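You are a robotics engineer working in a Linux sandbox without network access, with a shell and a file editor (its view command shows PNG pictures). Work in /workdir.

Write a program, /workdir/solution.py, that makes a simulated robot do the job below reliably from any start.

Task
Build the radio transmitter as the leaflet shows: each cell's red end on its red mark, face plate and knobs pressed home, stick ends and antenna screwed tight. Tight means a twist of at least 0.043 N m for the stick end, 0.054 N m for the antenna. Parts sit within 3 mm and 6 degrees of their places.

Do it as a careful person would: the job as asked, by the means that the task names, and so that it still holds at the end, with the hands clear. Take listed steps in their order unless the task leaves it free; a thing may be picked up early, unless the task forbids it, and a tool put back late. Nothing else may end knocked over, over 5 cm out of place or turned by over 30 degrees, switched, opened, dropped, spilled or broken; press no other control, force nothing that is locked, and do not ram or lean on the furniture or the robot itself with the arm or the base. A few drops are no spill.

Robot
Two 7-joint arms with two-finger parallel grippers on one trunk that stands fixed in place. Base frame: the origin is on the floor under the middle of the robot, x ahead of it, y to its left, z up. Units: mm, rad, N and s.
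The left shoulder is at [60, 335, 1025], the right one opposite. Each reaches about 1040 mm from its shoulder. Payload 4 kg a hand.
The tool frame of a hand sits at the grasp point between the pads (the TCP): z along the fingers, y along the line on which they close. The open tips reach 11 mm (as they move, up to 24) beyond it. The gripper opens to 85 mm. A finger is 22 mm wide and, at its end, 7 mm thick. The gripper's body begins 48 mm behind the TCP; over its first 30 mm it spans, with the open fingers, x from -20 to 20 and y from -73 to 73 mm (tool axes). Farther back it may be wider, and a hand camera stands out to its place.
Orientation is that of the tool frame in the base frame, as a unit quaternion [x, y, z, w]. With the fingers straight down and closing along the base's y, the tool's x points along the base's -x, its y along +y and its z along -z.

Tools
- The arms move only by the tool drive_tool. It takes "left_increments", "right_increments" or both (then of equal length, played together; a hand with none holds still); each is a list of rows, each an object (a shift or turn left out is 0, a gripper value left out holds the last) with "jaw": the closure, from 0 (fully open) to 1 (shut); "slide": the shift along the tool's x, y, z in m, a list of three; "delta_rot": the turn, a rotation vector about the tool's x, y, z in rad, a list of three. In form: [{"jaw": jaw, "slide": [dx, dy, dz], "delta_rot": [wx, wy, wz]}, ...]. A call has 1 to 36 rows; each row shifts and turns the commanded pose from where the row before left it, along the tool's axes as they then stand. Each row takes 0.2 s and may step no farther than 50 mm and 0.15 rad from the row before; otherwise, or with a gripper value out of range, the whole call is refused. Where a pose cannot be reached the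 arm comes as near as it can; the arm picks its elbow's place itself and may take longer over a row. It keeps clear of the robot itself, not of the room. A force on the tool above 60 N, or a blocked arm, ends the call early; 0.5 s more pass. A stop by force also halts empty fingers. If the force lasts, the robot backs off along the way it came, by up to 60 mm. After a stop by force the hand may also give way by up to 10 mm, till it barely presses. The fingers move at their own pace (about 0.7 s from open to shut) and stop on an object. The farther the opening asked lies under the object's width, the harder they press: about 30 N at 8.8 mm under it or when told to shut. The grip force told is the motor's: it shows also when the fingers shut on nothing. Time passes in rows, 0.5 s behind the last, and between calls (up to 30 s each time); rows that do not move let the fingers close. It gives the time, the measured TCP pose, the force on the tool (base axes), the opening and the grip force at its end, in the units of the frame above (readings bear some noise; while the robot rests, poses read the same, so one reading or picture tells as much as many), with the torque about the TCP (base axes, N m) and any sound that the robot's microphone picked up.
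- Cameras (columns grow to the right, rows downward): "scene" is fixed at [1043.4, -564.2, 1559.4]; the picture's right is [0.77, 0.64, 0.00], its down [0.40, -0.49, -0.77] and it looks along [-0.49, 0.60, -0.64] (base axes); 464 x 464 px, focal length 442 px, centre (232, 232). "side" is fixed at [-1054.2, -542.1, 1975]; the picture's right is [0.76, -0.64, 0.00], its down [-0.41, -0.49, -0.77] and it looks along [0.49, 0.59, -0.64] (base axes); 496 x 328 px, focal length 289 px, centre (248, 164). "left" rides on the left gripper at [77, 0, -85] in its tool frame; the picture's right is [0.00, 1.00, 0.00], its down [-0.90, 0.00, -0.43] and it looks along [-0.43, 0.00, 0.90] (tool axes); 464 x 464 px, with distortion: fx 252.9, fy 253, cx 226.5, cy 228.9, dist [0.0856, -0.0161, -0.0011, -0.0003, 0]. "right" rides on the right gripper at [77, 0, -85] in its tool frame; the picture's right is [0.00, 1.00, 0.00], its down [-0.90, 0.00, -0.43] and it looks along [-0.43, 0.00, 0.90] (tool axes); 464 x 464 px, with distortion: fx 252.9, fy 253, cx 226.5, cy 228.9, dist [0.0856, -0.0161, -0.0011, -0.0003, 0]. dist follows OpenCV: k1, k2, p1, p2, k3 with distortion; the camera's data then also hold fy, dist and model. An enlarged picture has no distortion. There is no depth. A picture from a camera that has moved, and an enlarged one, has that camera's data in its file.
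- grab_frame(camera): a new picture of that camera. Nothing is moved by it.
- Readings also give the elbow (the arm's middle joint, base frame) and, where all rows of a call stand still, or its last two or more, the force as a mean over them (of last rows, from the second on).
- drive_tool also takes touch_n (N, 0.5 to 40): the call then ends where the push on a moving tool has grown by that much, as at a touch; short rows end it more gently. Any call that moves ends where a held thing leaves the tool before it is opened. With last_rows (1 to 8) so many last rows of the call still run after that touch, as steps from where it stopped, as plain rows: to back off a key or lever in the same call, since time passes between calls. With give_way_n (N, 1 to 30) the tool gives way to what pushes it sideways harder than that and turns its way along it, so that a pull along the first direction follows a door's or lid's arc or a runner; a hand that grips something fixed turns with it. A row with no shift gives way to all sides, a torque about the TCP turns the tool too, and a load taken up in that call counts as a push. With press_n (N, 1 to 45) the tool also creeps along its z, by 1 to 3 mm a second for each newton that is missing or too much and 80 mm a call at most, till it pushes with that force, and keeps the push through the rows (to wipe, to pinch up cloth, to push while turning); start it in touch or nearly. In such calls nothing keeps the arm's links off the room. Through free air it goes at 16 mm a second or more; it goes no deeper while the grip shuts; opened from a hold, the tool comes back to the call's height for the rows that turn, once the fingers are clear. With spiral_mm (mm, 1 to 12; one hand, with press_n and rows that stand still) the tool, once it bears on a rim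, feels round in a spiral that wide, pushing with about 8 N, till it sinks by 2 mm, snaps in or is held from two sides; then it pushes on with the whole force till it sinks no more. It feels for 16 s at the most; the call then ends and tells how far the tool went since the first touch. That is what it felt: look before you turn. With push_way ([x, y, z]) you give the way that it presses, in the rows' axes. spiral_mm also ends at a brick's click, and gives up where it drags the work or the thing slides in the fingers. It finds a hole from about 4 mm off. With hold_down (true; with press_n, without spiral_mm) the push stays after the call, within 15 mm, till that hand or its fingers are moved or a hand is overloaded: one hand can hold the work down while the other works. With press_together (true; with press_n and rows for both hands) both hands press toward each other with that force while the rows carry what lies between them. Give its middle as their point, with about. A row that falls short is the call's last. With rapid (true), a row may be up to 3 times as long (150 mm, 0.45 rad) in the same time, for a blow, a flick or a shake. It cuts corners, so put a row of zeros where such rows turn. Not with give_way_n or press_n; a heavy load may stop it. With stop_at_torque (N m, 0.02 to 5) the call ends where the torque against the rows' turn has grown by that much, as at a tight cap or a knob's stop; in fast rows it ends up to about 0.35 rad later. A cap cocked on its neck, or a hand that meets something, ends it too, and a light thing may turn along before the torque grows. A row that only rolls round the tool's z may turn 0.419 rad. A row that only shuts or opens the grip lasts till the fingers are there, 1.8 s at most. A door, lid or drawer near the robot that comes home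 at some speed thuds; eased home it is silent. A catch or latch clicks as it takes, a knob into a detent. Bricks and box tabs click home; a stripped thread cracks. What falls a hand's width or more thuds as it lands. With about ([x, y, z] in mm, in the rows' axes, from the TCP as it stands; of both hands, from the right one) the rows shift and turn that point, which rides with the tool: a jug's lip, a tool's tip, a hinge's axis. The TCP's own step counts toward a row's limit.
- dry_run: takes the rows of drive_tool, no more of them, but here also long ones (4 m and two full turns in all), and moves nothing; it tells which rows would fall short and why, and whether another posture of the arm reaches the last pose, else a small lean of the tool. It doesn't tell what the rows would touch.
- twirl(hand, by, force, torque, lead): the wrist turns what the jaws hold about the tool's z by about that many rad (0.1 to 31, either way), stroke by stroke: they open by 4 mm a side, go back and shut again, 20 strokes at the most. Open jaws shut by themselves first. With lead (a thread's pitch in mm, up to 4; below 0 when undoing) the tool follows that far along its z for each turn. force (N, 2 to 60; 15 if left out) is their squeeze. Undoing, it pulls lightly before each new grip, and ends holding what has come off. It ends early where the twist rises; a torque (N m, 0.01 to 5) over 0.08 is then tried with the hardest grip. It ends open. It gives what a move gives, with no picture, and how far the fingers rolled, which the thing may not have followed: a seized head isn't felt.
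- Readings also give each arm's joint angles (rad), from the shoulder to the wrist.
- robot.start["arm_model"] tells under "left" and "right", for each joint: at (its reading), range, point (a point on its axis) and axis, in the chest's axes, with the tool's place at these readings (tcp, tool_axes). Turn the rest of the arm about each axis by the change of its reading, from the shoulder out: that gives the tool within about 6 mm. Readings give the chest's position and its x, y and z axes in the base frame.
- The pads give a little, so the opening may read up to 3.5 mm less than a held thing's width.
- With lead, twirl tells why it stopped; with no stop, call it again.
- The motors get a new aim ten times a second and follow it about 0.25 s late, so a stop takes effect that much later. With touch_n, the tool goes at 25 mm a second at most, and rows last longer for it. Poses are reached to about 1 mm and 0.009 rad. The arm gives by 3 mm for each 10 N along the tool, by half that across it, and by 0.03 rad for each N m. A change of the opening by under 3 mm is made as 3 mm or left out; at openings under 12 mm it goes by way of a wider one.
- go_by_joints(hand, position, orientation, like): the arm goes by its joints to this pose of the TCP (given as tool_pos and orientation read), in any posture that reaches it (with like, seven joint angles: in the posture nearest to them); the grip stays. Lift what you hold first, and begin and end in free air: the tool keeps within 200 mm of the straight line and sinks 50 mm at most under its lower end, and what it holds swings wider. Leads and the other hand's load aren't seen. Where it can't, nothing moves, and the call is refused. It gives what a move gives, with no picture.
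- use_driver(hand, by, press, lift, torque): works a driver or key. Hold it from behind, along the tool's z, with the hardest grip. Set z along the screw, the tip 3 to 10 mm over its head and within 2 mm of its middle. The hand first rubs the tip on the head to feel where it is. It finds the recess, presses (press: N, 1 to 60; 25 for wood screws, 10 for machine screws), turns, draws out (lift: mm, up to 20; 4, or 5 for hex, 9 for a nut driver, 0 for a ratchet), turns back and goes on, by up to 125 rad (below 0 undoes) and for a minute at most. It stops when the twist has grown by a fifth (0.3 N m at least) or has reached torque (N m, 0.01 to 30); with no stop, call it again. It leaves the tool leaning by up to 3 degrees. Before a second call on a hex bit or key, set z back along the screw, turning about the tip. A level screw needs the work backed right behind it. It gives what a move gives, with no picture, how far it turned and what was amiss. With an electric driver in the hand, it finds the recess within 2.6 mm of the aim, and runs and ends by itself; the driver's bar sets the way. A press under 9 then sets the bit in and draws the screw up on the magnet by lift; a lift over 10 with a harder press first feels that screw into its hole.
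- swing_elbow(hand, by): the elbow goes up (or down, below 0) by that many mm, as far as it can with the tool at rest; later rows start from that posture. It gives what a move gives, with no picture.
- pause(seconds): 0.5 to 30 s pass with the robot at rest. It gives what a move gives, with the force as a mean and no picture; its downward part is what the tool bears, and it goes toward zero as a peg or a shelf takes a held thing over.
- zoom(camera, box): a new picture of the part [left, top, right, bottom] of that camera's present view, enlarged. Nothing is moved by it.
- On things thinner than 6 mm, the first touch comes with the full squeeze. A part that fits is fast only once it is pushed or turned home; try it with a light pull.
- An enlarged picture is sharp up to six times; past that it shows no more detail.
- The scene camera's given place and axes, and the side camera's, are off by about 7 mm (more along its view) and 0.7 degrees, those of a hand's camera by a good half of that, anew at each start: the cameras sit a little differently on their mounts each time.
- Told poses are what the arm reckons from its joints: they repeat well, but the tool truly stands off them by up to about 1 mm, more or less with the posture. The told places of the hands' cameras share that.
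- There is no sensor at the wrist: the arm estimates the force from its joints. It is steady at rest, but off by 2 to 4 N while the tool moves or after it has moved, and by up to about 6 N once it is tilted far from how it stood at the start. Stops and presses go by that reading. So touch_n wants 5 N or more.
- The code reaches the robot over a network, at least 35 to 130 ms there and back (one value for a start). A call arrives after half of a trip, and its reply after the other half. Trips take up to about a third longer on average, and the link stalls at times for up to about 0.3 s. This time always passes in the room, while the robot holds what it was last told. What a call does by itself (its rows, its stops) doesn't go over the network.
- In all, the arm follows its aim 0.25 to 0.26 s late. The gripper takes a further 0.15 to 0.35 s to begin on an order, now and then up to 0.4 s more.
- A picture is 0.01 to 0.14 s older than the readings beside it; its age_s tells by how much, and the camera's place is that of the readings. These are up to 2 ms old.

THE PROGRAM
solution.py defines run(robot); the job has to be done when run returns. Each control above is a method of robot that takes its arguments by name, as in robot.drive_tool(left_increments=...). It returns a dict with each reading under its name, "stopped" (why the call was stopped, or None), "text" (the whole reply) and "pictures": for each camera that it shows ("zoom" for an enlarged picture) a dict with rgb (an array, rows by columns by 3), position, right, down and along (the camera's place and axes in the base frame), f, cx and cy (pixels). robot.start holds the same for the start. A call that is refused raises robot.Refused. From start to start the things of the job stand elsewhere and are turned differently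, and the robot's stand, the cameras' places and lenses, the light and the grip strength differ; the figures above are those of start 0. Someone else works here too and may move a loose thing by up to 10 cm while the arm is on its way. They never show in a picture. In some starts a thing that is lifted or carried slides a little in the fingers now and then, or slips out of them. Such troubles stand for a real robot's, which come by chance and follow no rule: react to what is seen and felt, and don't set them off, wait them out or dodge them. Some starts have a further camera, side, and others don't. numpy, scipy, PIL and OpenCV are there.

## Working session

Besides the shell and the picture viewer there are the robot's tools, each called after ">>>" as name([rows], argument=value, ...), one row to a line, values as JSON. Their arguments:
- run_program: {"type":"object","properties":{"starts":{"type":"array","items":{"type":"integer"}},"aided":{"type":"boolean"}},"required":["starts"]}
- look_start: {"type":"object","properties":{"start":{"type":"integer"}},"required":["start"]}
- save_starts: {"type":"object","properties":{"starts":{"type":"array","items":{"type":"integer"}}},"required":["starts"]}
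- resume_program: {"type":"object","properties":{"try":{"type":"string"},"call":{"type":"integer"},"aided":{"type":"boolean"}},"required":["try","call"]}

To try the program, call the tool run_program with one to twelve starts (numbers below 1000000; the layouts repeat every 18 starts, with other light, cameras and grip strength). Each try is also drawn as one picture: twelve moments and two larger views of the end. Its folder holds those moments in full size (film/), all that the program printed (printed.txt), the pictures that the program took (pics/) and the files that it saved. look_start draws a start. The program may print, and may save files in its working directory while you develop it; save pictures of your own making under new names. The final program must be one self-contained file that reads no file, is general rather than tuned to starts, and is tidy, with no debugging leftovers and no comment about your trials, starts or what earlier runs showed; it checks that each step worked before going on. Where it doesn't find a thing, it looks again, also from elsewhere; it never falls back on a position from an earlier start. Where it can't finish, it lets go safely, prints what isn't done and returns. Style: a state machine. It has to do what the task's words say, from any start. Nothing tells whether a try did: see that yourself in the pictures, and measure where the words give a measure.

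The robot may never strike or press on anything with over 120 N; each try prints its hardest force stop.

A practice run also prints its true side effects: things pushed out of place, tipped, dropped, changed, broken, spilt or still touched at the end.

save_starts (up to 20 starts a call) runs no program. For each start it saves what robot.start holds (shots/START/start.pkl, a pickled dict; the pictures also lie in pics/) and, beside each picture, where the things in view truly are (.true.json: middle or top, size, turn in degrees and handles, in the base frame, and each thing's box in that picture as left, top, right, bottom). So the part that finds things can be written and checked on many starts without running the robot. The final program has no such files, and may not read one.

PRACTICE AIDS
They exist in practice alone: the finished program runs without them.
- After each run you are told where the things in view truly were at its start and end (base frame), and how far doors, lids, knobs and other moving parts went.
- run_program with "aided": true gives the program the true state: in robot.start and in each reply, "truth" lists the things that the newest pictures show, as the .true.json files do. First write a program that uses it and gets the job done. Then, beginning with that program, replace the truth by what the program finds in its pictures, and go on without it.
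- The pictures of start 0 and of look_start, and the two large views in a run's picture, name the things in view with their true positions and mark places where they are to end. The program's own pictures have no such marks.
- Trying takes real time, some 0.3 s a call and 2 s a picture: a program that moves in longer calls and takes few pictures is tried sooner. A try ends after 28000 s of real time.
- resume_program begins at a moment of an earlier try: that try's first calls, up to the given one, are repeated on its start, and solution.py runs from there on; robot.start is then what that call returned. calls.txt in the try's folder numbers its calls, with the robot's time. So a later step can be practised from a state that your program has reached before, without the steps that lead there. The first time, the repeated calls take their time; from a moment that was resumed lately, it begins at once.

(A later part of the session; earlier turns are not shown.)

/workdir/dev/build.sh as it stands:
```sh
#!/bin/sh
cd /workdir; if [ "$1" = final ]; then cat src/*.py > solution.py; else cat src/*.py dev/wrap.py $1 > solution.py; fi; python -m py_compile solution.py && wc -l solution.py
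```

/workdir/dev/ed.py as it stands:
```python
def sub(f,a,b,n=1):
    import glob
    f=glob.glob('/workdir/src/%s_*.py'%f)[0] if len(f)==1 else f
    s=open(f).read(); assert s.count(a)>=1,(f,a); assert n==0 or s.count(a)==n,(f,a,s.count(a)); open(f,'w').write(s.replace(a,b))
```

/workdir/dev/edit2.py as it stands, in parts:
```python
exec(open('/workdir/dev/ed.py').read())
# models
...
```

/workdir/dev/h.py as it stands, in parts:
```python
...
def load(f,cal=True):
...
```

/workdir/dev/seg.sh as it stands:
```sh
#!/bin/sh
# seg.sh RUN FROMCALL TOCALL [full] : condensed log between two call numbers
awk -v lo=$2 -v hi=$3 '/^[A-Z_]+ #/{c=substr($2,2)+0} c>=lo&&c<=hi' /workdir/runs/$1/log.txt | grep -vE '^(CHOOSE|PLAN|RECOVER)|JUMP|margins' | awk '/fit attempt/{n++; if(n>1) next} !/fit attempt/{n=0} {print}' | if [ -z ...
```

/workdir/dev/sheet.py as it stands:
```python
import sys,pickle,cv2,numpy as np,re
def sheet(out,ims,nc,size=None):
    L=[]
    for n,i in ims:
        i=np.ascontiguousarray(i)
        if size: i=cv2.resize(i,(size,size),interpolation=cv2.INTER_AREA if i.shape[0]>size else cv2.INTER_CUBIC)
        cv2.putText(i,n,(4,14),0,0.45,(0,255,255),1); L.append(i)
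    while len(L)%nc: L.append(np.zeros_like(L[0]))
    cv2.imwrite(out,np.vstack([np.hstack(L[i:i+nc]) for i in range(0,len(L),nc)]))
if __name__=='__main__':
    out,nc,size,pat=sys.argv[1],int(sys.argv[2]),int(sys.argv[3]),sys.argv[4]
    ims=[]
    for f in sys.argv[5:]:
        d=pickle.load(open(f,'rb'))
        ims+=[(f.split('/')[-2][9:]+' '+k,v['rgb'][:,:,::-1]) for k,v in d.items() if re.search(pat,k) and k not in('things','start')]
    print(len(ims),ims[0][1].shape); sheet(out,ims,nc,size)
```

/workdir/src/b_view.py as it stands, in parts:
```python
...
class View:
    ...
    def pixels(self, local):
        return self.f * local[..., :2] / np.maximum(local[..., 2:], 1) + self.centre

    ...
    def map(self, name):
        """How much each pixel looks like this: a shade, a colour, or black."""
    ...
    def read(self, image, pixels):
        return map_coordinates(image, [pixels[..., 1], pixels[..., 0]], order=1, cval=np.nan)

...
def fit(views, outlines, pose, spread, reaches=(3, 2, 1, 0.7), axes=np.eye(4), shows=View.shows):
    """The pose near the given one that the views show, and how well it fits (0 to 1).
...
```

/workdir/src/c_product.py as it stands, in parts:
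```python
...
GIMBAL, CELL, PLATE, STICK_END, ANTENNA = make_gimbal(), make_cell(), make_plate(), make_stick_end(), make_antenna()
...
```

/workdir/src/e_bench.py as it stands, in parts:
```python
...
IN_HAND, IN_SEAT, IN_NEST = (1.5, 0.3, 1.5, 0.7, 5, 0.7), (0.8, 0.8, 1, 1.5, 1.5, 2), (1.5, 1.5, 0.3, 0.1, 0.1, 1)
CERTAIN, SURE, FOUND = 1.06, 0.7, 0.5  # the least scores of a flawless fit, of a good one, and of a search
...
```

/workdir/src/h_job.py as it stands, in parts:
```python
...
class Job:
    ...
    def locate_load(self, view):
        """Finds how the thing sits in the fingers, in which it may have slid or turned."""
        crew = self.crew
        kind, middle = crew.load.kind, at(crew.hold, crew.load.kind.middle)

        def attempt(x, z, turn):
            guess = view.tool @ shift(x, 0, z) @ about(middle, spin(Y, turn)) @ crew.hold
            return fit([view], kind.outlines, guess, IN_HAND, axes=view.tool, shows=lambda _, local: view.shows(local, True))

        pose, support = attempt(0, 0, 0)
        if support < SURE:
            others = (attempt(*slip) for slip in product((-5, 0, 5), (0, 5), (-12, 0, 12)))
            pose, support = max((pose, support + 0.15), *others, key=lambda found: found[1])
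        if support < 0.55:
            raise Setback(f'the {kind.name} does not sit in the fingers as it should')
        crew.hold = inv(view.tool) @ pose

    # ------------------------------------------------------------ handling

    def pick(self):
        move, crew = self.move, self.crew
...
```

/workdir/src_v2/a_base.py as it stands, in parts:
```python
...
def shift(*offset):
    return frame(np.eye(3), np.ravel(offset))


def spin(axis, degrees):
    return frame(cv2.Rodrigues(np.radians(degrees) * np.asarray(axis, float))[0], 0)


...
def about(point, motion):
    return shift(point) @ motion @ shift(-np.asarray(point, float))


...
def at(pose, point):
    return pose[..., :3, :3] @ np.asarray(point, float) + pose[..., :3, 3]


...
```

```bash
cd /workdir && for s in 62 56; do n=$(grep -m1 -E '^PICK.*antenna' runs/024_start$s/log.txt | sed -E 's/.*#([0-9]+).*/\1/'); W=170 dev/seg.sh 024_start$s $n $((n+32)) | head -14; done;  grep 'fit attempt antenna' runs/024_start62/log.txt | sort -k6,6 -r | head -4; grep -B3 -A6 -E 'attempt stick end sup 0.9[48]' runs/024_start68/log.txt | grep -E 'attempt|SET|INS|touch' | cut -c1-170 | head
```

```text
 move antenna right w14 gap5.0 c0.8 seat=True lean 26>26 take[773.4 -222.2 797.8] put[753.4 42.7 833.9]
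PICK #611 t1335 antenna
 fit pick antenna sup 1.00 d[-0.5 -0.1 -0.1] r[-0. 0.1 -0.1] TRUE d[-0.9 0.2 -0.3] y-90 t0
 .r n21 [773.5 -222.8 796.9] e[0.6 -0.5 -0.8] a0.3 F[0.9 -0.2 0.5] w23.8 touch=7 
CARRY #619 t1355 antenna
 fit attempt antenna sup 0.56 d[0.1 -0. -0.7] r[0.5 -0.6 -0. ] TRUE d[-0.8 -0.3 -1.3] y-25 t1
 fit locate_case face plate sup 0.67 d[-0.4 -0.5 -0.1] r[-0. 0. 0.1] TRUE d[-0.2 0.1 -0.5] y-90 t0
INSERT #622 t1360 antenna
 .r n9 [756.3 43.9 843.1] e[1.1 0.2 0.1] a0.4 F[-0.6 -0.3 -0.1] w13.5 touch=6 
SCREW #626 t1367 antenna
 fit locate_case face plate sup 0.99 d[0.1 -0.1 -0.2] r[-0. 0. -0.1] TRUE d[-0.1 -0. -0.7] y-90 t0
 .l n28 [753.2 42.4 836. ] e[0.2 0.1 -0.6] a0.2 F[-0.6 -0.6 -0.6] w21.4 touch=7 
 .l n14 [758.3 52.3 836.3] e[0.3 -1.1 -0.3] a0.3 F[-0.6 -3.1 5.1] w13.5 press=4 
 .l n14 [758. 52.2 836.5] e[-0. -1.2 0.2] a0.2 F[0.5 -3.2 3.6] w13.5 press=4 
 move antenna right w14 gap5.0 c0.8 seat=True lean 26>26 take[772.3 -225.5 798.4] put[753.7 40.4 834. ]
PICK #668 t1337 antenna
 fit pick antenna sup 1.00 d[-0.5 -0.4 -0. ] r[-0.1 0. -0.4] TRUE d[-0.5 1. 0.3] y-90 t0
 .r n21 [772.4 -225.6 797.5] e[0.6 0.2 -0.8] a0.3 F[1.8 1.5 0.8] w23.9 touch=7 
CARRY #676 t1358 antenna
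 fit attempt antenna sup 0.53 d[0.2 0.7 -0.7] r[-0.1 -0.8 0. ] TRUE d[-0.8 0.4 -0.7] y-47 t1
 fit locate_case face plate sup 0.56 d[0.6 -0.1 -0.1] r[-0. -0. 0.5] TRUE d[0.1 0.7 -0.4] y-90 t0
INSERT #679 t1362 antenna
 .r n9 [754.7 40.9 841.8] e[-0.4 0.2 -0.1] a0.4 F[0.7 1.4 1.1] w13.7 touch=6 
SCREW #685 t1371 antenna
 fit locate_case face plate sup 0.94 d[0.7 -0.4 0.7] r[0. 0. 0.2] TRUE d[0.8 0.3 0.4] y-90 t0
 .l n28 [753.5 40.8 838.3] e[-0.9 -0.6 0.6] a0.2 F[-1. 0.1 0.2] w22.1 touch=7 
 .l n14 [757.4 52.3 838.1] e[-0.8 -0.7 0.4] a0.3 F[-2.5 0.7 4.8] w13.7 press=4 
 .l n14 [757.7 50.9 837. ] e[-0.5 -2.1 -0.4] a0.5 F[-3.8 -0.2 5.9] w13.7 press=4 
   fit attempt antenna sup 0.47 d[-2.1 -1.1  0.1] r[ 0.5 -0.6 -0. ] TRUE d[-1.1 -0.3 -5. ] y-25 t1
   fit attempt antenna sup 0.42 d[-1.7 -0.9  0.4] r[-0.7  1.8 -0. ] TRUE d[0.8 0.7 2. ] y-25 t1
   fit attempt antenna sup 0.45 d[-1.3 -0.8  0.3] r[-0.5  0.9  0. ] TRUE d[ 3.3  2.  -2.6] y-25 t1
   fit attempt antenna sup 0.21 d[-0.5 -0.5  0.3] r[-0.9  2.8 -0.1] TRUE d[ 3.8  2.2 -2.5] y-25 t1
   fit attempt stick end sup 0.88 d[ 0.  -0.1 -2.4] r[-0.2  0.2 -0.1] TRUE d[-1.2  1.  -2.9] y-179 t86
   fit attempt stick end sup 0.69 d[-0.2 -0.  -2.1] r[-0.  -1.7  0.3] TRUE d[-1.4  1.  -2.6] y-179 t86
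   fit attempt stick end sup 0.83 d[-0.2 -0.1 -2.3] r[-0.1 -1.   0.2] TRUE d[-1.4  0.9 -2.9] y-179 t86
   fit attempt stick end sup 0.98 d[-2.1  0.   0.5] r[-0.1 -0.8  0. ] TRUE d[-2.   0.8 -4.9] y-179 t86
   fit attempt stick end sup 0.98 d[-2.1  0.   0.5] r[-0.1 -0.7  0. ] TRUE d[-2.   0.8 -4.9] y-179 t86
   fit attempt stick end sup 0.98 d[-2.1 -0.   0.6] r[-0.1 -1.7  0.1] TRUE d[-2.   0.8 -4.8] y-179 t86
   fit attempt stick end sup 0.65 d[-3.4 -0.  -1.2] r[-0.1 -0.4 -0.1] TRUE d[ 0.2  1.1 -0.5] y-179 t86
   fit attempt stick end sup 0.64 d[-3.6 -0.  -1.6] r[-0.1 -0.3 -0.2] TRUE d[ 0.   1.1 -0.9] y-179 t86
   fit attempt stick end sup 0.65 d[-3.3  0.1 -1. ] r[-0.1  0.1 -0.2] TRUE d[ 0.3  1.2 -0.3] y-179 t86
   fit attempt stick end sup 0.21 d[-0.3  0.1 -0. ] r[-0.  0.  0.] TRUE d[ 4.6  0.9 -4.1] y-179 t86
```

```bash
cd /workdir && python - <<'EOF'
exec(open('/workdir/dev/ed.py').read())
sub('h','''        kind, middle = crew.load.kind, at(crew.hold, crew.load.kind.middle)

        def attempt(x, z, turn):
            guess = view.tool @ shift(x, 0, z) @ about(middle, spin(Y, turn)) @ crew.hold
            return fit([view], kind.outlines, guess, IN_HAND, axes=view.tool, shows=lambda _, local: view.shows(local, True))

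        pose, support = attempt(0, 0, 0)
        if support < SURE:
            others = (attempt(*slip) for slip in product((-5, 0, 5), (0, 5), (-12, 0, 12)))
            pose, support = max((pose, support + 0.15), *others, key=lambda found: found[1])
        if support < 0.55:
''','''        kind, middle = crew.load.kind, at(crew.hold, crew.load.kind.middle)
        murk = cv2.erode(view.map('black'), np.ones((7, 7), np.uint8)) * (kind.colour == 'black')
        good = 0.55 if kind is ANTENNA else SURE  # it hardly stands out from the black fingers

        def shows(_, local):
            return view.shows(local, True) & (view.read(murk, view.pixels(local)) < 0.5)

        def attempt(x, z, turn):
            guess = view.tool @ shift(x, 0, z) @ about(middle, spin(Y, turn)) @ crew.hold
            return fit([view], kind.outlines, guess, IN_HAND, axes=view.tool, shows=shows)

        pose, support = attempt(0, 0, 0)
        if support < good:
            others = (attempt(*slip) for slip in product((-5, 0, 5), (0, 5), (-12, 0, 12)))
            pose, support = max((pose, support + 0.15), *others, key=lambda found: found[1])
        if support < good - 0.12:
''')
EOF
W=170 dev/seg.sh 024_start58 255 300 | head -40; W=170 dev/seg.sh 024_start54 140 153 | head -20
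```

```text
CARRY #256 t434 stick end
 fit attempt stick end sup 0.58 d[-0.1 -0. -2.4] r[-1. -0.1 -0. ] TRUE d[-0.6 -1. -0.3] y85 t2
 fit locate_case face plate sup 0.94 d[0.8 -1.4 0.3] r[0.1 0. -0. ] TRUE d[-0.7 0.1 -0.9] y-90 t0
INSERT #259 t442 stick end
 .l n8 [709.9 109.4 844.1] e[0. 0.6 6.8] a0.1 F[-0.3 0.7 1.4] w15.0 touch=6 STOP8 the force on the tool 
 .l n5 [710.3 108.3 838.5] e[0.4 -1.1 -5.6] a0.3 F[-0.8 -0.8 4.9] w15.0 press=8 
SCREW #267 t452 stick end
 fit locate_case face plate sup 0.97 d[-1.1 0.2 0.1] r[-0. -0. 0.1] TRUE d[-0.8 0.2 -0.8] y-90 t0
 .l n10 [709.3 91.5 839.7] e[0.2 0. 0. ] a0.3 F[-1.2 -0.2 0.7] w22.4 touch=7 
 .l n14 [713.6 96.6 840.5] e[0.6 0.2 0.8] a0.3 F[0.7 0.5 4.7] w15.0 press=4 
 .l n14 [713.8 96.3 839. ] e[0.8 -0.1 -0.4] a0.5 F[2. -0.2 4.4] w14.3 press=4 
 .l n14 [713.8 96.7 838.3] e[0.8 0.3 -0.9] a0.3 F[1.7 -0.3 2.4] w15.0 press=4 
 move cell right w18 gap5.0 c3.5 seat=True lean 0>0 take[569.3 -204.3 782.2] put[663.3 34.5 792.4]
PICK #143 t254 cell
 fit pick cell sup 0.93 d[-0.1 0.3 -0. ] r[-0. -0. -0.1] TRUE d[-1.4 0. -0.5] y0 t10
 .r n8 [569.1 -203.8 782.1] e[-0.1 0.2 -0.1] a0.2 F[0.1 2.2 2.5] w27.6 touch=7 
 SETBACK the fingers did not close on the cell
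INSPECT #149 t267 cell
 ways cell 2 0.30 [570.6 -207.1 760.5] y89.5 t90.0 TRUE d[-51.4 -1.1 -0.5] y0 t14
 ways cell 2 0.30 [570.4 -207.1 760.5] y85.1 t90.0 TRUE d[-51.6 -1.1 -0.5] y0 t14
 SETBACK the cell is not where it was
SURVEY #153 t272 cell
 fit find_plate face plate sup 1.00 d[0.1 -0.4 -0.7] r[0.1 0.6 0. ] TRUE d[-0.5 -0.7 -0. ] y-90 t0
 ways antenna 1 1.05 [477.8 -52.1 746.6] y-2.5 t90.0 ; 1.01 [477.9 -49.2 746.6] y-179.2 t90.0 TRUE d[-302.2 224.9 -49.4] y-90 t0
 ways menu knob 1 1.14 [564.7 21.6 759.5] y3.8 t0.0 TRUE d[-0.3 -0.4 -0.5] y162 t0
 ways trim knob 1 1.15 [533.6 236.2 760. ] y-5.0 t0.0 TRUE d[-0.4 -0.8 -0. ] y114 t0
 ways trim knob 1 1.04 [596.6 190.3 760. ] y-1.8 t0.0 TRUE d[-0.4 -0.7 -0. ] y18 t0
 ways stick end 1 1.08 [610.4 -131. 758.5] y53.7 t87.0 TRUE d[-0.6 0. -0.5] y-54 t87
 ways cell 1 0.96 [570.2 -266.2 760.5] y-90.4 t90.0 TRUE d[0.2 -0.2 -0.5] y-180 t10
 ways cell 1 1.14 [621.6 -207.1 760.5] y89.7 t90.0 TRUE d[-0.4 -1.1 -0.5] y0 t14
 ways display module 1 0.96 [688.5 -192.5 764.6] y47.3 t0.1 TRUE d[-0.5 -0.5 -0.4] y-43 t0
 ways stick end 1 0.53 [541.1 -268.3 764. ] y30.5 t0.0 ; 0.51 [541.7 -267.7 764. ] y-150.0 t180.0 TRUE d[-119.9 4.7 5. ] y80 t87
```

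```bash
cd /workdir && dev/build.sh
```

```text
1948 solution.py
```

>>> run_program(starts=[77,78,81,82,85,88,84,87,80,76], aided=true)

```text
start 77: the program ran to its end; ended at 393 s after 221 calls; force stops 0; side effects: none; picture: runs/025_start77/film.png
truly, at the start (base frame, mm): stick gimbal middle [497.0, 48.0, 772.0], turned 95.0 degrees; stick gimbal middle [806.0, -178.0, 778.0], turned 4.0 degrees; radio module middle [638.0, -140.0, 762.0], turned -16.0 degrees; display module middle [699.0, -149.0, 765.0], turned -99.0 degrees; round cell middle [570.0, -154.0, 761.0], turned 0.0 degrees; round cell middle [570.0, -216.0, 761.0], turned -180.0 degrees; stick end middle [558.0, 4.0, 759.0], turned 164.0 degrees; stick end middle [632.0, -211.0, 759.0], turned -173.0 degrees; trim knob middle [570.0, 355.0, 748.0], turned -159.0 degrees; trim knob middle [541.0, 270.0, 760.0], turned 139.0 degrees; face plate middle [710.0, 250.0, 774.0], turned -90.0 degrees; menu knob middle [543.0, 161.0, 760.0], turned 158.0 degrees; antenna middle [780.0, -227.0, 796.0], turned -90.0 degrees; folded teal t-shirt middle [638.0, -385.0, 771.0], turned -89.0 degrees; gear grease jar middle [590.0, 420.0, 769.0], turned -90.0 degrees; folded teal t-shirt middle [647.0, -392.0, 750.0], turned -91.0 degrees
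truly, at the end (base frame, mm): stick gimbal middle [715.0, 93.0, 782.0], turned -180.0 degrees; stick gimbal middle [715.0, -1.0, 782.0], turned 90.0 degrees; radio module middle [715.0, 46.0, 766.0], turned -90.0 degrees; display module middle [699.0, -149.0, 765.0], turned -99.0 degrees; round cell middle [664.0, 87.0, 771.0], turned -90.0 degrees; round cell middle [570.0, -216.0, 761.0], turned -180.0 degrees; stick end middle [558.0, 4.0, 759.0], turned 164.0 degrees; stick end middle [632.0, -211.0, 759.0], turned -173.0 degrees; trim knob middle [570.0, 355.0, 748.0], turned -159.0 degrees; trim knob middle [541.0, 270.0, 760.0], turned 139.0 degrees; face plate middle [710.0, 250.0, 774.0], turned -90.0 degrees; menu knob middle [543.0, 161.0, 760.0], turned 158.0 degrees; antenna middle [563.0, -81.0, 796.0], turned -150.0 degrees; gear grease jar middle [590.0, 420.0, 769.0], turned -90.0 degrees; folded teal t-shirt middle [638.0, -385.0, 771.0], turned -89.0 degrees; canopy polish bottle middle [665.0, 420.0, 789.0], turned -90.0 degrees
plan: there is no way to take hold of the cell
plan: there is no way to take hold of the cell
plan: there is no way to take hold of the cell
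plan: there is no way to take hold of the cell
plan: there is no way to take hold of the cell
plan: there is no way to take hold of the cell
plan: there is no way to take hold of the cell
Not fitted: cell, display module, face plate, stick end, stick end, menu knob, trim knob, trim knob, antenna

start 78: the program ran to its end; ended at 1274 s after 555 calls; force stops 0; side effects: none; picture: runs/025_start78/film.png
truly, at the start (base frame, mm): stick gimbal middle [580.0, -105.0, 778.0], turned 80.0 degrees; stick gimbal middle [835.0, -152.0, 772.0], turned 2.0 degrees; radio module middle [737.0, -213.0, 762.0], turned 101.0 degrees; display module middle [637.0, -163.0, 765.0], turned -102.0 degrees; round cell middle [570.0, -154.0, 761.0], turned 0.0 degrees; round cell middle [570.0, -216.0, 761.0], turned -180.0 degrees; stick end middle [747.0, -115.0, 759.0], turned -13.0 degrees; stick end middle [701.0, -170.0, 759.0], turned 168.0 degrees; trim knob middle [532.0, 342.0, 760.0], turned -135.0 degrees; trim knob middle [549.0, 193.0, 760.0], turned -35.0 degrees; face plate middle [710.0, 250.0, 774.0], turned -90.0 degrees; menu knob middle [554.0, 101.0, 760.0], turned -177.0 degrees; antenna middle [780.0, -227.0, 796.0], turned -90.0 degrees; folded teal t-shirt middle [638.0, -385.0, 771.0], turned -89.0 degrees; folded teal t-shirt middle [647.0, -392.0, 750.0], turned -91.0 degrees; transmitter building board middle [665.0, 45.0, 752.0], turned -90.0 degrees
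truly, at the end (base frame, mm): stick gimbal middle [715.0, 91.0, 782.0], turned 89.0 degrees; stick gimbal middle [714.0, -3.0, 782.0], turned 89.0 degrees; radio module middle [715.0, 44.0, 766.0], turned 90.0 degrees; display module middle [620.0, 50.0, 769.0], turned -91.0 degrees; round cell middle [664.0, 85.0, 771.0], turned -91.0 degrees; round cell middle [664.0, 5.0, 771.0], turned -91.0 degrees; stick end middle [715.0, 91.0, 811.0], turned 133.0 degrees; stick end middle [714.0, -3.0, 811.0], turned 106.0 degrees; trim knob middle [757.0, -18.0, 797.0], turned 127.0 degrees; trim knob middle [759.0, 106.0, 797.0], turned 111.0 degrees; face plate middle [685.0, 45.0, 795.0], turned -91.0 degrees; menu knob middle [620.0, -16.0, 797.0], turned -174.0 degrees; antenna middle [759.0, 44.0, 832.0], turned -33.0 degrees; gear grease jar middle [590.0, 420.0, 769.0], turned -90.0 degrees; folded teal t-shirt middle [638.0, -385.0, 771.0], turned -89.0 degrees; canopy polish bottle middle [665.0, 420.0, 789.0], turned -90.0 degrees
The transmitter is built.

start 81: the program ran to its end; ended at 1362 s after 576 calls; force stops 0; side effects: none; picture: runs/025_start81/film.png
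truly, at the start (base frame, mm): stick gimbal middle [832.0, 33.0, 773.0], turned -143.0 degrees; stick gimbal middle [752.0, -160.0, 778.0], turned 1.0 degrees; radio module middle [659.0, -219.0, 762.0], turned -68.0 degrees; display module middle [700.0, -115.0, 765.0], turned -93.0 degrees; round cell middle [570.0, -154.0, 761.0], turned 0.0 degrees; round cell middle [570.0, -216.0, 761.0], turned -180.0 degrees; stick end middle [507.0, 32.0, 752.0], turned -96.0 degrees; stick end middle [699.0, -177.0, 759.0], turned -96.0 degrees; trim knob middle [528.0, 295.0, 760.0], turned 80.0 degrees; trim knob middle [556.0, 123.0, 760.0], turned 170.0 degrees; face plate middle [710.0, 250.0, 774.0], turned -90.0 degrees; menu knob middle [530.0, -63.0, 760.0], turned 17.0 degrees; antenna middle [780.0, -227.0, 796.0], turned -90.0 degrees; gear grease jar middle [590.0, 420.0, 769.0], turned -90.0 degrees; transmitter building board middle [665.0, 45.0, 752.0], turned -90.0 degrees; transmitter case middle [685.0, 45.0, 775.0], turned -90.0 degrees
truly, at the end (base frame, mm): stick gimbal middle [716.0, 91.0, 782.0], turned 0.0 degrees; stick gimbal middle [716.0, -3.0, 782.0], turned 89.0 degrees; radio module middle [716.0, 44.0, 766.0], turned 90.0 degrees; display module middle [621.0, 49.0, 769.0], turned -90.0 degrees; round cell middle [665.0, 3.0, 771.0], turned -90.0 degrees; stick end middle [716.0, 91.0, 811.0], turned 40.0 degrees; stick end middle [716.0, -3.0, 811.0], turned -131.0 degrees; trim knob middle [759.0, -18.0, 797.0], turned -170.0 degrees; trim knob middle [759.0, 106.0, 797.0], turned 143.0 degrees; face plate middle [686.0, 44.0, 795.0], turned -90.0 degrees; menu knob middle [622.0, -18.0, 797.0], turned 179.0 degrees; antenna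 middle [760.0, 44.0, 832.0], turned -22.0 degrees; gear grease jar middle [590.0, 420.0, 769.0], turned -90.0 degrees; folded teal t-shirt middle [638.0, -385.0, 771.0], turned -89.0 degrees; canopy polish bottle middle [665.0, 420.0, 789.0], turned -90.0 degrees; folded teal t-shirt middle [647.0, -392.0, 750.0], turned -91.0 degrees
The transmitter is built.

start 82: the program ran to its end; ended at 498 s after 317 calls; force stops 0; side effects: none; picture: runs/025_start82/film.png
truly, at the start (base frame, mm): stick gimbal middle [558.0, -59.0, 778.0], turned 172.0 degrees; stick gimbal middle [781.0, -140.0, 778.0], turned 110.0 degrees; radio module middle [636.0, -123.0, 762.0], turned 88.0 degrees; display module middle [700.0, -115.0, 765.0], turned -93.0 degrees; round cell middle [570.0, -154.0, 761.0], turned 0.0 degrees; round cell middle [570.0, -216.0, 761.0], turned -180.0 degrees; stick end middle [856.0, -29.0, 747.0], turned 47.0 degrees; stick end middle [652.0, -203.0, 759.0], turned -146.0 degrees; trim knob middle [510.0, 351.0, 748.0], turned -128.0 degrees; trim knob middle [698.0, -64.0, 760.0], turned -142.0 degrees; face plate middle [710.0, 250.0, 774.0], turned -90.0 degrees; menu knob middle [531.0, 168.0, 760.0], turned -43.0 degrees; antenna middle [780.0, -227.0, 796.0], turned -90.0 degrees; transmitter case middle [685.0, 45.0, 775.0], turned -90.0 degrees; transmitter building board middle [665.0, 45.0, 752.0], turned -90.0 degrees; folded teal t-shirt middle [638.0, -385.0, 771.0], turned -89.0 degrees
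truly, at the end (base frame, mm): stick gimbal middle [716.0, 92.0, 782.0], turned -90.0 degrees; stick gimbal middle [716.0, -3.0, 782.0], turned 90.0 degrees; radio module middle [715.0, 45.0, 766.0], turned -90.0 degrees; display module middle [700.0, -115.0, 765.0], turned -93.0 degrees; round cell middle [664.0, 84.0, 771.0], turned -90.0 degrees; round cell middle [642.0, -11.0, 779.0], turned -91.0 degrees; stick end middle [856.0, -29.0, 747.0], turned 47.0 degrees; stick end middle [650.0, -200.0, 759.0], turned 132.0 degrees; trim knob middle [510.0, 351.0, 748.0], turned -128.0 degrees; trim knob middle [698.0, -64.0, 760.0], turned -142.0 degrees; face plate middle [710.0, 250.0, 774.0], turned -90.0 degrees; menu knob middle [531.0, 168.0, 760.0], turned -43.0 degrees; antenna middle [780.0, -227.0, 796.0], turned -90.0 degrees; gear grease jar middle [590.0, 420.0, 769.0], turned -90.0 degrees; folded teal t-shirt middle [638.0, -385.0, 771.0], turned -89.0 degrees; canopy polish bottle middle [665.0, 420.0, 789.0], turned -90.0 degrees
pick: the radio module is not where it was
carry: the right arm stopped in row 14 (right hand): the held thing left the tool; the commanded pose is now the measured one
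recover: the cell is not where it was
plan: there is no way to take hold of the cell
plan: there is no way to take hold of the cell
plan: there is no way to take hold of the cell
plan: there is no way to take hold of the cell
plan: there is no way to take hold of the cell
plan: there is no way to take hold of the cell
Not fitted: cell, display module, face plate, stick end, stick end, menu knob, trim knob, trim knob, antenna

start 85: the program ran to its end; ended at 1538 s after 678 calls; force stops 0; side effects: none; picture: runs/025_start85/film.png
truly, at the start (base frame, mm): stick gimbal middle [835.0, -126.0, 773.0], turned -142.0 degrees; stick gimbal middle [765.0, -220.0, 778.0], turned -94.0 degrees; radio module middle [668.0, -261.0, 762.0], turned -87.0 degrees; display module middle [700.0, -165.0, 765.0], turned -93.0 degrees; round cell middle [570.0, -204.0, 761.0], turned 0.0 degrees; round cell middle [570.0, -266.0, 761.0], turned -180.0 degrees; stick end middle [549.0, 114.0, 759.0], turned -21.0 degrees; stick end middle [651.0, -217.0, 759.0], turned 139.0 degrees; trim knob middle [494.0, 262.0, 748.0], turned 89.0 degrees; trim knob middle [503.0, 202.0, 748.0], turned 92.0 degrees; face plate middle [710.0, 200.0, 774.0], turned -90.0 degrees; menu knob middle [560.0, -107.0, 760.0], turned 157.0 degrees; antenna middle [780.0, -277.0, 796.0], turned -90.0 degrees; gear grease jar middle [590.0, 370.0, 769.0], turned -90.0 degrees; canopy polish bottle middle [665.0, 370.0, 789.0], turned -90.0 degrees; bearing oil bottle middle [740.0, 370.0, 780.0], turned -90.0 degrees
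truly, at the end (base frame, mm): stick gimbal middle [715.0, 43.0, 782.0], turned -90.0 degrees; stick gimbal middle [715.0, -52.0, 782.0], turned -1.0 degrees; radio module middle [715.0, -4.0, 766.0], turned -90.0 degrees; display module middle [620.0, 1.0, 769.0], turned -90.0 degrees; round cell middle [664.0, 36.0, 771.0], turned -90.0 degrees; round cell middle [664.0, -45.0, 771.0], turned -90.0 degrees; stick end middle [715.0, 43.0, 811.0], turned 69.0 degrees; stick end middle [715.0, -52.0, 811.0], turned -145.0 degrees; trim knob middle [758.0, -67.0, 797.0], turned 23.0 degrees; trim knob middle [759.0, 57.0, 797.0], turned 77.0 degrees; face plate middle [685.0, -5.0, 795.0], turned -90.0 degrees; menu knob middle [621.0, -66.0, 797.0], turned 16.0 degrees; antenna middle [759.0, -5.0, 832.0], turned -29.0 degrees; gear grease jar middle [590.0, 370.0, 769.0], turned -90.0 degrees; folded teal t-shirt middle [638.0, -435.0, 771.0], turned -89.0 degrees; canopy polish bottle middle [665.0, 370.0, 789.0], turned -90.0 degrees
pick: the trim knob is not where it was
carry: the left arm stopped in row 6 (left hand): the held thing left the tool; the commanded pose is now the measured one
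recover: the trim knob is not where it was
The transmitter is built.

start 88: the program ran to its end; ended at 1529 s after 718 calls; force stops 0; side effects: none; picture: runs/025_start88/film.png
truly, at the start (base frame, mm): stick gimbal middle [830.0, 88.0, 774.0], turned 27.0 degrees; stick gimbal middle [802.0, -169.0, 778.0], turned 155.0 degrees; radio module middle [638.0, -139.0, 762.0], turned -115.0 degrees; display module middle [700.0, -115.0, 765.0], turned -93.0 degrees; round cell middle [570.0, -154.0, 761.0], turned 0.0 degrees; round cell middle [570.0, -216.0, 761.0], turned -180.0 degrees; stick end middle [593.0, 184.0, 759.0], turned -50.0 degrees; stick end middle [694.0, -174.0, 759.0], turned -10.0 degrees; trim knob middle [560.0, 327.0, 760.0], turned 124.0 degrees; trim knob middle [543.0, 227.0, 760.0], turned -104.0 degrees; face plate middle [710.0, 250.0, 774.0], turned -90.0 degrees; menu knob middle [526.0, 53.0, 760.0], turned 85.0 degrees; antenna middle [780.0, -227.0, 796.0], turned -90.0 degrees; gear grease jar middle [590.0, 420.0, 769.0], turned -90.0 degrees; folded teal t-shirt middle [638.0, -385.0, 771.0], turned -89.0 degrees; canopy polish bottle middle [665.0, 420.0, 789.0], turned -90.0 degrees
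truly, at the end (base frame, mm): stick gimbal middle [716.0, 90.0, 782.0], turned 180.0 degrees; stick gimbal middle [715.0, -4.0, 782.0], turned -90.0 degrees; radio module middle [716.0, 44.0, 766.0], turned -90.0 degrees; display module middle [621.0, 49.0, 769.0], turned -90.0 degrees; round cell middle [665.0, 84.0, 771.0], turned -91.0 degrees; round cell middle [664.0, 3.0, 771.0], turned -90.0 degrees; stick end middle [716.0, 90.0, 811.0], turned 53.0 degrees; stick end middle [715.0, -4.0, 811.0], turned -119.0 degrees; trim knob middle [759.0, -18.0, 797.0], turned 33.0 degrees; trim knob middle [759.0, 106.0, 797.0], turned -22.0 degrees; face plate middle [686.0, 44.0, 795.0], turned -90.0 degrees; menu knob middle [622.0, -18.0, 797.0], turned 71.0 degrees; antenna middle [760.0, 44.0, 832.0], turned -44.0 degrees; gear grease jar middle [590.0, 420.0, 769.0], turned -90.0 degrees; folded teal t-shirt middle [638.0, -385.0, 771.0], turned -89.0 degrees; canopy polish bottle middle [665.0, 420.0, 789.0], turned -90.0 degrees
carry: the left arm stopped in row 27 (left hand): the held thing left the tool; the commanded pose is now the measured one
recover: the stick gimbal is not where it was
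carry: the left arm stopped in row 14 (left hand): the held thing left the tool; the commanded pose is now the measured one
recover: the cell is not where it was
carry: the left arm stopped in row 10 (left hand): the held thing left the tool; the commanded pose is now the measured one
recover: the trim knob is not where it was
The transmitter is built.

start 84: the program ran to its end; ended at 1472 s after 656 calls; force stops 0; side effects: none; picture: runs/025_start84/film.png
truly, at the start (base frame, mm): stick gimbal middle [522.0, -43.0, 778.0], turned 109.0 degrees; stick gimbal middle [782.0, -265.0, 778.0], turned 56.0 degrees; radio module middle [705.0, -320.0, 762.0], turned -6.0 degrees; display module middle [696.0, -256.0, 765.0], turned 170.0 degrees; round cell middle [570.0, -254.0, 761.0], turned 0.0 degrees; round cell middle [570.0, -316.0, 761.0], turned -180.0 degrees; stick end middle [822.0, -191.0, 752.0], turned -126.0 degrees; stick end middle [633.0, -346.0, 759.0], turned -35.0 degrees; trim knob middle [558.0, 265.0, 748.0], turned -2.0 degrees; trim knob middle [533.0, -155.0, 760.0], turned 46.0 degrees; face plate middle [710.0, 150.0, 774.0], turned -90.0 degrees; menu knob middle [666.0, -171.0, 760.0], turned 103.0 degrees; antenna middle [780.0, -327.0, 796.0], turned -90.0 degrees; folded teal t-shirt middle [638.0, -485.0, 771.0], turned -89.0 degrees; transmitter case middle [685.0, -55.0, 775.0], turned -90.0 degrees; transmitter building board middle [665.0, -55.0, 752.0], turned -90.0 degrees
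truly, at the end (base frame, mm): stick gimbal middle [716.0, -8.0, 782.0], turned 89.0 degrees; stick gimbal middle [715.0, -102.0, 782.0], turned 179.0 degrees; radio module middle [716.0, -55.0, 766.0], turned 90.0 degrees; display module middle [621.0, -50.0, 769.0], turned -91.0 degrees; round cell middle [665.0, -15.0, 771.0], turned -90.0 degrees; round cell middle [664.0, -95.0, 771.0], turned -91.0 degrees; stick end middle [716.0, -8.0, 811.0], turned 42.0 degrees; stick end middle [715.0, -102.0, 811.0], turned -118.0 degrees; trim knob middle [758.0, -117.0, 797.0], turned -90.0 degrees; trim knob middle [759.0, 7.0, 797.0], turned -28.0 degrees; face plate middle [685.0, -55.0, 795.0], turned -90.0 degrees; menu knob middle [621.0, -116.0, 797.0], turned -9.0 degrees; antenna middle [759.0, -55.0, 832.0], turned -56.0 degrees; gear grease jar middle [590.0, 320.0, 769.0], turned -90.0 degrees; canopy polish bottle middle [665.0, 320.0, 789.0], turned -90.0 degrees; folded teal t-shirt middle [638.0, -485.0, 771.0], turned -89.0 degrees
insert: the stick end does not go in
The transmitter is built.

start 87: the program ran to its end; ended at 1274 s after 567 calls; force stops 0; side effects: none; picture: runs/025_start87/film.png
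truly, at the start (base frame, mm): stick gimbal middle [838.0, 21.0, 772.0], turned -106.0 degrees; stick gimbal middle [765.0, -170.0, 778.0], turned -94.0 degrees; radio module middle [704.0, -197.0, 762.0], turned -3.0 degrees; display module middle [700.0, -137.0, 765.0], turned -27.0 degrees; round cell middle [570.0, -154.0, 761.0], turned 0.0 degrees; round cell middle [570.0, -216.0, 761.0], turned -180.0 degrees; stick end middle [594.0, 159.0, 759.0], turned 127.0 degrees; stick end middle [643.0, -192.0, 759.0], turned 180.0 degrees; trim knob middle [550.0, 297.0, 760.0], turned 33.0 degrees; trim knob middle [521.0, 169.0, 760.0], turned -61.0 degrees; face plate middle [710.0, 250.0, 774.0], turned -90.0 degrees; menu knob middle [545.0, 224.0, 760.0], turned -111.0 degrees; antenna middle [780.0, -227.0, 796.0], turned -90.0 degrees; gear grease jar middle [590.0, 420.0, 769.0], turned -90.0 degrees; transmitter building board middle [665.0, 45.0, 752.0], turned -90.0 degrees; transmitter case middle [685.0, 45.0, 775.0], turned -90.0 degrees
truly, at the end (base frame, mm): stick gimbal middle [715.0, 91.0, 782.0], turned -90.0 degrees; stick gimbal middle [715.0, -3.0, 782.0], turned 0.0 degrees; radio module middle [716.0, 44.0, 766.0], turned 90.0 degrees; display module middle [621.0, 50.0, 769.0], turned -90.0 degrees; round cell middle [665.0, 83.0, 771.0], turned -90.0 degrees; round cell middle [665.0, 4.0, 771.0], turned -90.0 degrees; stick end middle [715.0, 91.0, 811.0], turned 78.0 degrees; stick end middle [715.0, -3.0, 811.0], turned 162.0 degrees; trim knob middle [758.0, -18.0, 797.0], turned 145.0 degrees; trim knob middle [759.0, 106.0, 797.0], turned -67.0 degrees; face plate middle [686.0, 44.0, 795.0], turned -90.0 degrees; menu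 knob middle [621.0, -17.0, 797.0], turned -43.0 degrees; antenna middle [760.0, 44.0, 832.0], turned -40.0 degrees; gear grease jar middle [590.0, 420.0, 769.0], turned -90.0 degrees; folded teal t-shirt middle [638.0, -385.0, 771.0], turned -89.0 degrees; canopy polish bottle middle [665.0, 420.0, 789.0], turned -90.0 degrees
The transmitter is built.

start 80: the program ran to its end; ended at 1325 s after 598 calls; force stops 0; side effects: none; picture: runs/025_start80/film.png
truly, at the start (base frame, mm): stick gimbal middle [830.0, -22.0, 774.0], turned 137.0 degrees; stick gimbal middle [710.0, -212.0, 778.0], turned -76.0 degrees; radio module middle [638.0, -233.0, 762.0], turned 133.0 degrees; display module middle [700.0, -115.0, 765.0], turned -93.0 degrees; round cell middle [570.0, -154.0, 761.0], turned 0.0 degrees; round cell middle [570.0, -216.0, 761.0], turned -180.0 degrees; stick end middle [623.0, -100.0, 759.0], turned -34.0 degrees; stick end middle [802.0, -158.0, 759.0], turned 6.0 degrees; trim knob middle [572.0, 328.0, 760.0], turned -180.0 degrees; trim knob middle [534.0, 37.0, 760.0], turned 29.0 degrees; face plate middle [710.0, 250.0, 774.0], turned -90.0 degrees; menu knob middle [542.0, 150.0, 760.0], turned 174.0 degrees; antenna middle [780.0, -227.0, 796.0], turned -90.0 degrees; gear grease jar middle [590.0, 420.0, 769.0], turned -90.0 degrees; folded teal t-shirt middle [638.0, -385.0, 771.0], turned -89.0 degrees; canopy polish bottle middle [665.0, 420.0, 789.0], turned -90.0 degrees
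truly, at the end (base frame, mm): stick gimbal middle [716.0, 92.0, 782.0], turned 90.0 degrees; stick gimbal middle [716.0, -2.0, 782.0], turned 90.0 degrees; radio module middle [716.0, 45.0, 766.0], turned -90.0 degrees; display module middle [622.0, 51.0, 769.0], turned -90.0 degrees; round cell middle [666.0, 85.0, 771.0], turned -90.0 degrees; round cell middle [665.0, 5.0, 771.0], turned -90.0 degrees; stick end middle [716.0, 92.0, 811.0], turned -143.0 degrees; stick end middle [716.0, -2.0, 811.0], turned -172.0 degrees; trim knob middle [759.0, -16.0, 797.0], turned 107.0 degrees; trim knob middle [759.0, 108.0, 797.0], turned -17.0 degrees; face plate middle [686.0, 46.0, 795.0], turned -90.0 degrees; menu knob middle [622.0, -16.0, 797.0], turned 12.0 degrees; antenna middle [760.0, 46.0, 832.0], turned -23.0 degrees; gear grease jar middle [590.0, 420.0, 769.0], turned -90.0 degrees; folded teal t-shirt middle [638.0, -385.0, 771.0], turned -89.0 degrees; canopy polish bottle middle [665.0, 420.0, 789.0], turned -90.0 degrees
check: the display module does not seem to be in its place
The transmitter is built.

start 76: the program ran to its end; ended at 1307 s after 596 calls; force stops 0; side effects: none; picture: runs/025_start76/film.png
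truly, at the start (base frame, mm): stick gimbal middle [574.0, -102.0, 778.0], turned -99.0 degrees; stick gimbal middle [765.0, -170.0, 778.0], turned -94.0 degrees; radio module middle [652.0, -187.0, 762.0], turned -106.0 degrees; display module middle [658.0, -117.0, 765.0], turned 79.0 degrees; round cell middle [570.0, -154.0, 761.0], turned 0.0 degrees; round cell middle [570.0, -216.0, 761.0], turned -180.0 degrees; stick end middle [588.0, 204.0, 759.0], turned 175.0 degrees; stick end middle [833.0, -159.0, 747.0], turned -26.0 degrees; trim knob middle [522.0, 332.0, 760.0], turned 176.0 degrees; trim knob middle [523.0, 278.0, 760.0], turned -127.0 degrees; face plate middle [710.0, 250.0, 774.0], turned -90.0 degrees; menu knob middle [545.0, 186.0, 760.0], turned -54.0 degrees; antenna middle [780.0, -227.0, 796.0], turned -90.0 degrees; transmitter building board middle [665.0, 45.0, 752.0], turned -90.0 degrees; transmitter case middle [685.0, 45.0, 775.0], turned -90.0 degrees; folded teal t-shirt middle [638.0, -385.0, 771.0], turned -89.0 degrees
truly, at the end (base frame, mm): stick gimbal middle [716.0, 92.0, 782.0], turned -91.0 degrees; stick gimbal middle [715.0, -2.0, 782.0], turned -1.0 degrees; radio module middle [715.0, 45.0, 766.0], turned -91.0 degrees; display module middle [621.0, 51.0, 769.0], turned 90.0 degrees; round cell middle [665.0, 86.0, 771.0], turned -90.0 degrees; round cell middle [664.0, 6.0, 771.0], turned -91.0 degrees; stick end middle [716.0, 92.0, 811.0], turned 179.0 degrees; stick end middle [715.0, -2.0, 811.0], turned 94.0 degrees; trim knob middle [758.0, -17.0, 797.0], turned 102.0 degrees; trim knob middle [759.0, 107.0, 797.0], turned -123.0 degrees; face plate middle [686.0, 45.0, 795.0], turned -90.0 degrees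; menu knob middle [621.0, -16.0, 797.0], turned -175.0 degrees; antenna middle [760.0, 45.0, 832.0], turned -61.0 degrees; gear grease jar middle [590.0, 420.0, 769.0], turned -90.0 degrees; folded teal t-shirt middle [638.0, -385.0, 771.0], turned -89.0 degrees; canopy polish bottle middle [665.0, 420.0, 789.0], turned -90.0 degrees
pick: the left arm stopped in row 5 (left hand): the held thing left the tool; the commanded pose is now the measured one
recover: the stick gimbal is not where it was
The transmitter is built.
```

```bash
cd /workdir; grep -E 'ways (cell|antenna|stick gimbal)|move |SETBACK' runs/025_start77/log.txt | cut -c1-190 | head -30; echo; W=190 dev/seg.sh 025_start82 195 270 | grep -E 'cell|SETBACK' | head -24
```

```text
   ways stick gimbal 1 0.55 [497.9  47.8 770.1] y3.3 t14.4 TRUE d[ 0.9 -0.2 -1.9] y95 t21
   ways stick gimbal 1 1.11 [ 806.4 -177.8  777.8] y4.4 t0.3 TRUE d[ 0.4  0.2 -0.2] y4 t0
   ways stick gimbal 1 0.63 [491.5 300.  766.2] y38.3 t107.3 TRUE d[ -5.5 252.   -5.8] y95 t21
   ways antenna 1 0.51 [478.8 349.6 746.7] y16.7 t90.0 ; 0.40 [480.2 349.7 746.7] y-171.8 t90.0 TRUE d[-301.2  576.6  -49.3] y-90 t0
   ways cell 1 1.06 [ 568.1 -153.5  760.6] y-89.9 t90.0 TRUE d[-1.9  0.5 -0.4] y0 t10
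   ways antenna 1 1.13 [ 780.7 -226.5  795.7] y4.9 t0.0 TRUE d[ 0.7  0.5 -0.3] y-90 t0
   ways cell 1 1.15 [ 570.4 -215.3  760.6] y-90.3 t90.0 TRUE d[ 0.4  0.7 -0.4] y-180 t10
   ways stick gimbal 1 0.52 [492.7  79.1 760.6] y-0.9 t90.0 TRUE d[ -4.3  31.1 -11.4] y95 t21
   ways stick gimbal 1 0.96 [496.6  48.1 771.2] y5.6 t20.6 TRUE d[-0.4  0.1 -0.8] y95 t21
   move radio module right w22 gap5.0 c1.9 seat=True lean 13>13 take[ 636.  -143.4  788.8] put[709.5  45.6 792.8]
   ways stick gimbal 2 0.95 [496.8  48.2 772. ] y5.5 t20.4 TRUE d[-0.2  0.2  0. ] y95 t21
   ways stick gimbal 2 0.95 [496.8  48.2 772. ] y5.5 t20.4 TRUE d[-0.2  0.2  0. ] y95 t21
   move stick gimbal left w42 gap5.0 c2.4 seat=True lean 20>0 take[493.5  47.8 781.1] put[714.3  92.2 790.8]
   ways stick gimbal 2 1.14 [ 805.9 -177.8  777.8] y4.4 t0.0 TRUE d[-0.1  0.2 -0.2] y4 t0
   move antenna right w14 gap5.0 c3.3 seat=False lean 13>13 take[ 776.7 -226.8  799.1] put[558.9 -78.2 799.1]
   ways antenna 2 1.14 [ 779.4 -226.3  795.8] y5.1 t0.1 TRUE d[-0.6  0.7 -0.2] y-90 t0
   move antenna right w14 gap5.0 c3.3 seat=False lean 13>13 take[ 775.4 -226.4  799.1] put[558.9 -78.2 799.1]
   ways stick gimbal 2 1.11 [ 805.6 -177.6  777.8] y4.4 t0.1 TRUE d[-0.4  0.4 -0.2] y4 t0
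   move stick gimbal right w42 gap5.0 c3.2 seat=True lean 26>26 take[ 797.5 -178.3  788.6] put[715.  -10.7 792. ]
   ways cell 2 1.15 [ 569.2 -153.2  760.6] y-89.6 t90.0 TRUE d[-0.8  0.8 -0.4] y0 t10
   move cell right w18 gap5.0 c10.3 seat=False lean 26>26 take[ 576.4 -153.2  783.7] put[ 607.6 -105.8  783.8]
   ways cell 2 1.10 [604.  -98.8 760.6] y-150.0 t90.0 TRUE d[ 0.   1.2 -0.4] y-60 t11
   move cell left w18 gap5.0 c3.3 seat=True lean 0>0 take[604.4 -99.5 782.3] put[663.7  85.4 791.9]
   ways cell 2 1.11 [ 570.4 -214.6  760.6] y-90.0 t90.0 TRUE d[ 0.4  1.4 -0.4] y-180 t10
  SETBACK there is no way to take hold of the cell
   ways cell 2 1.11 [ 570.2 -214.5  760.6] y-90.0 t90.0 TRUE d[ 0.2  1.5 -0.4] y-180 t10
  SETBACK there is no way to take hold of the cell
   ways cell 2 1.11 [ 570.5 -214.5  760.6] y-90.0 t90.0 TRUE d[ 0.5  1.5 -0.4] y-180 t10
  SETBACK there is no way to take hold of the cell
   ways cell 2 1.11 [ 570.4 -214.5  760.6] y-90.0 t90.0 TRUE d[ 0.4  1.5 -0.4] y-180 t10

INSPECT #212 t341 cell
 ways cell 2 1.10 [569.4 -154.5 761.4] y-89.9 t90.0 TRUE d[-0.6 -0.5 0.4] y0 t10
 move cell left w18 gap5.0 c3.9 seat=True lean 0>0 take[570.1 -154.5 783.1] put[664.6 84.6 793.7]
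PICK #216 t346 cell
 fit pick cell sup 0.86 d[-0.2 0.7 -0. ] r[0. 0. 0.] TRUE d[-0.8 0.2 0.3] y0 t10
CARRY #222 t357 cell
 fit attempt cell sup 0.76 d[-0.2 0.4 0.9] r[-0.2 0. 0. ] TRUE d[0.5 1.3 1.2] y-90 t11
INSERT #226 t367 cell
CHECK #230 t372 cell
 fit seated cell sup 0.95 d[-1.3 0.3 1.3] r[0.1 0. -0.6] TRUE d[0. 1.4 2.1] y-90 t8
INSPECT #232 t375 cell
 ways cell 2 1.09 [569.5 -216.6 761.4] y89.7 t90.0 TRUE d[-0.5 -0.6 0.4] y-180 t10
 move cell right w18 gap5.0 c3.1 seat=True lean 0>0 take[568.8 -216.6 783.1] put[665.1 4.4 793.5]
PICK #237 t385 cell
 fit pick cell sup 0.87 d[0.4 -0. -0. ] r[0. -0. -0.1] TRUE d[-0.1 -0.7 0.4] y-180 t10
CARRY #243 t395 cell
 SETBACK the right arm STOP14 the held thing left th
 SETBACK the cell is not where it was
SURVEY #245 t399 cell
 ways cell 1 0.55 [747.9 83.1 765.9] y-3.5 t90.0 TRUE d[83.9 -0.9 -5.1] y-90 t9
 ways cell 1 0.56 [646.1 39.8 765.9] y-0.4 t90.0 ; 0.52 [646.1 39.8 765.9] y179.7 t90.0 TRUE d[-17.9 -44.2 -5.1] y-90 t9
 ways cell 1 0.49 [681.3 9.1 765.9] y-0.3 t90.0 ; 0.43 [681.5 8.8 765.9] y178.6 t90.0 TRUE d[39.3 20.1 -13.1] y-91 t100
 ways cell 1 0.57 [616.6 42.6 765.9] y179.7 t90.0 TRUE d[-25.4 53.6 -13.1] y-91 t100
 ways cell 1 0.52 [757.5 0.7 765.9] y-0.1 t90.0 ; 0.46 [757.5 0.8 765.9] y-179.9 t90.0 TRUE d[115.5 11.7 -13.1] y-91 t100
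```

```bash
cd /workdir && W=190 dev/seg.sh 025_start82 245 300 | grep -E 'cell|SETBACK' | tail -n +6 | head -14; python dev/replay.py 025_start82 'ways' 270 295 | tail -1
```

```text
 ways cell 1 0.52 [757.5 0.7 765.9] y-0.1 t90.0 ; 0.46 [757.5 0.8 765.9] y-179.9 t90.0 TRUE d[115.5 11.7 -13.1] y-91 t100
 ways cell 1 0.52 [757.5 74.7 765.9] y-13.4 t90.0 ; 0.47 [757.5 72.8 765.9] y-179.9 t90.0 TRUE d[93.5 -9.3 -5.1] y-90 t9
 ways cell 1 0.83 [641.3 -11.3 780.1] y-91.7 t61.0 TRUE d[-0.7 -0.3 1.1] y-91 t100
INSPECT #292 t456 cell
 ways cell 2 0.71 [641.4 -11.6 780.2] y-84.1 t61.5 TRUE d[-0.6 -0.6 1.2] y-91 t100
 ways cell 2 0.73 [641.4 -11.7 780. ] y-78.2 t61.5 TRUE d[-0.6 -0.7 1. ] y-91 t100
 SETBACK there is no way to take hold of the cell
INSPECT #296 t462 cell
 ways cell 2 0.78 [641.7 -11.7 779.5] y-81.0 t61.9 TRUE d[-0.3 -0.7 0.5] y-91 t100
 ways cell 2 0.79 [641.9 -11.7 779.1] y-91.0 t62.2 TRUE d[-0.1 -0.7 0.1] y-91 t100
 SETBACK there is no way to take hold of the cell
INSPECT #300 t469 cell
 ways cell 2 0.79 [641.6 -11.7 779.6] y-79.4 t61.9 TRUE d[-0.4 -0.7 0.6] y-91 t100
 ways cell 2 0.77 [641.6 -11.7 779.8] y-91.5 t61.9 TRUE d[-0.4 -0.7 0.8] y-91 t100
9
```

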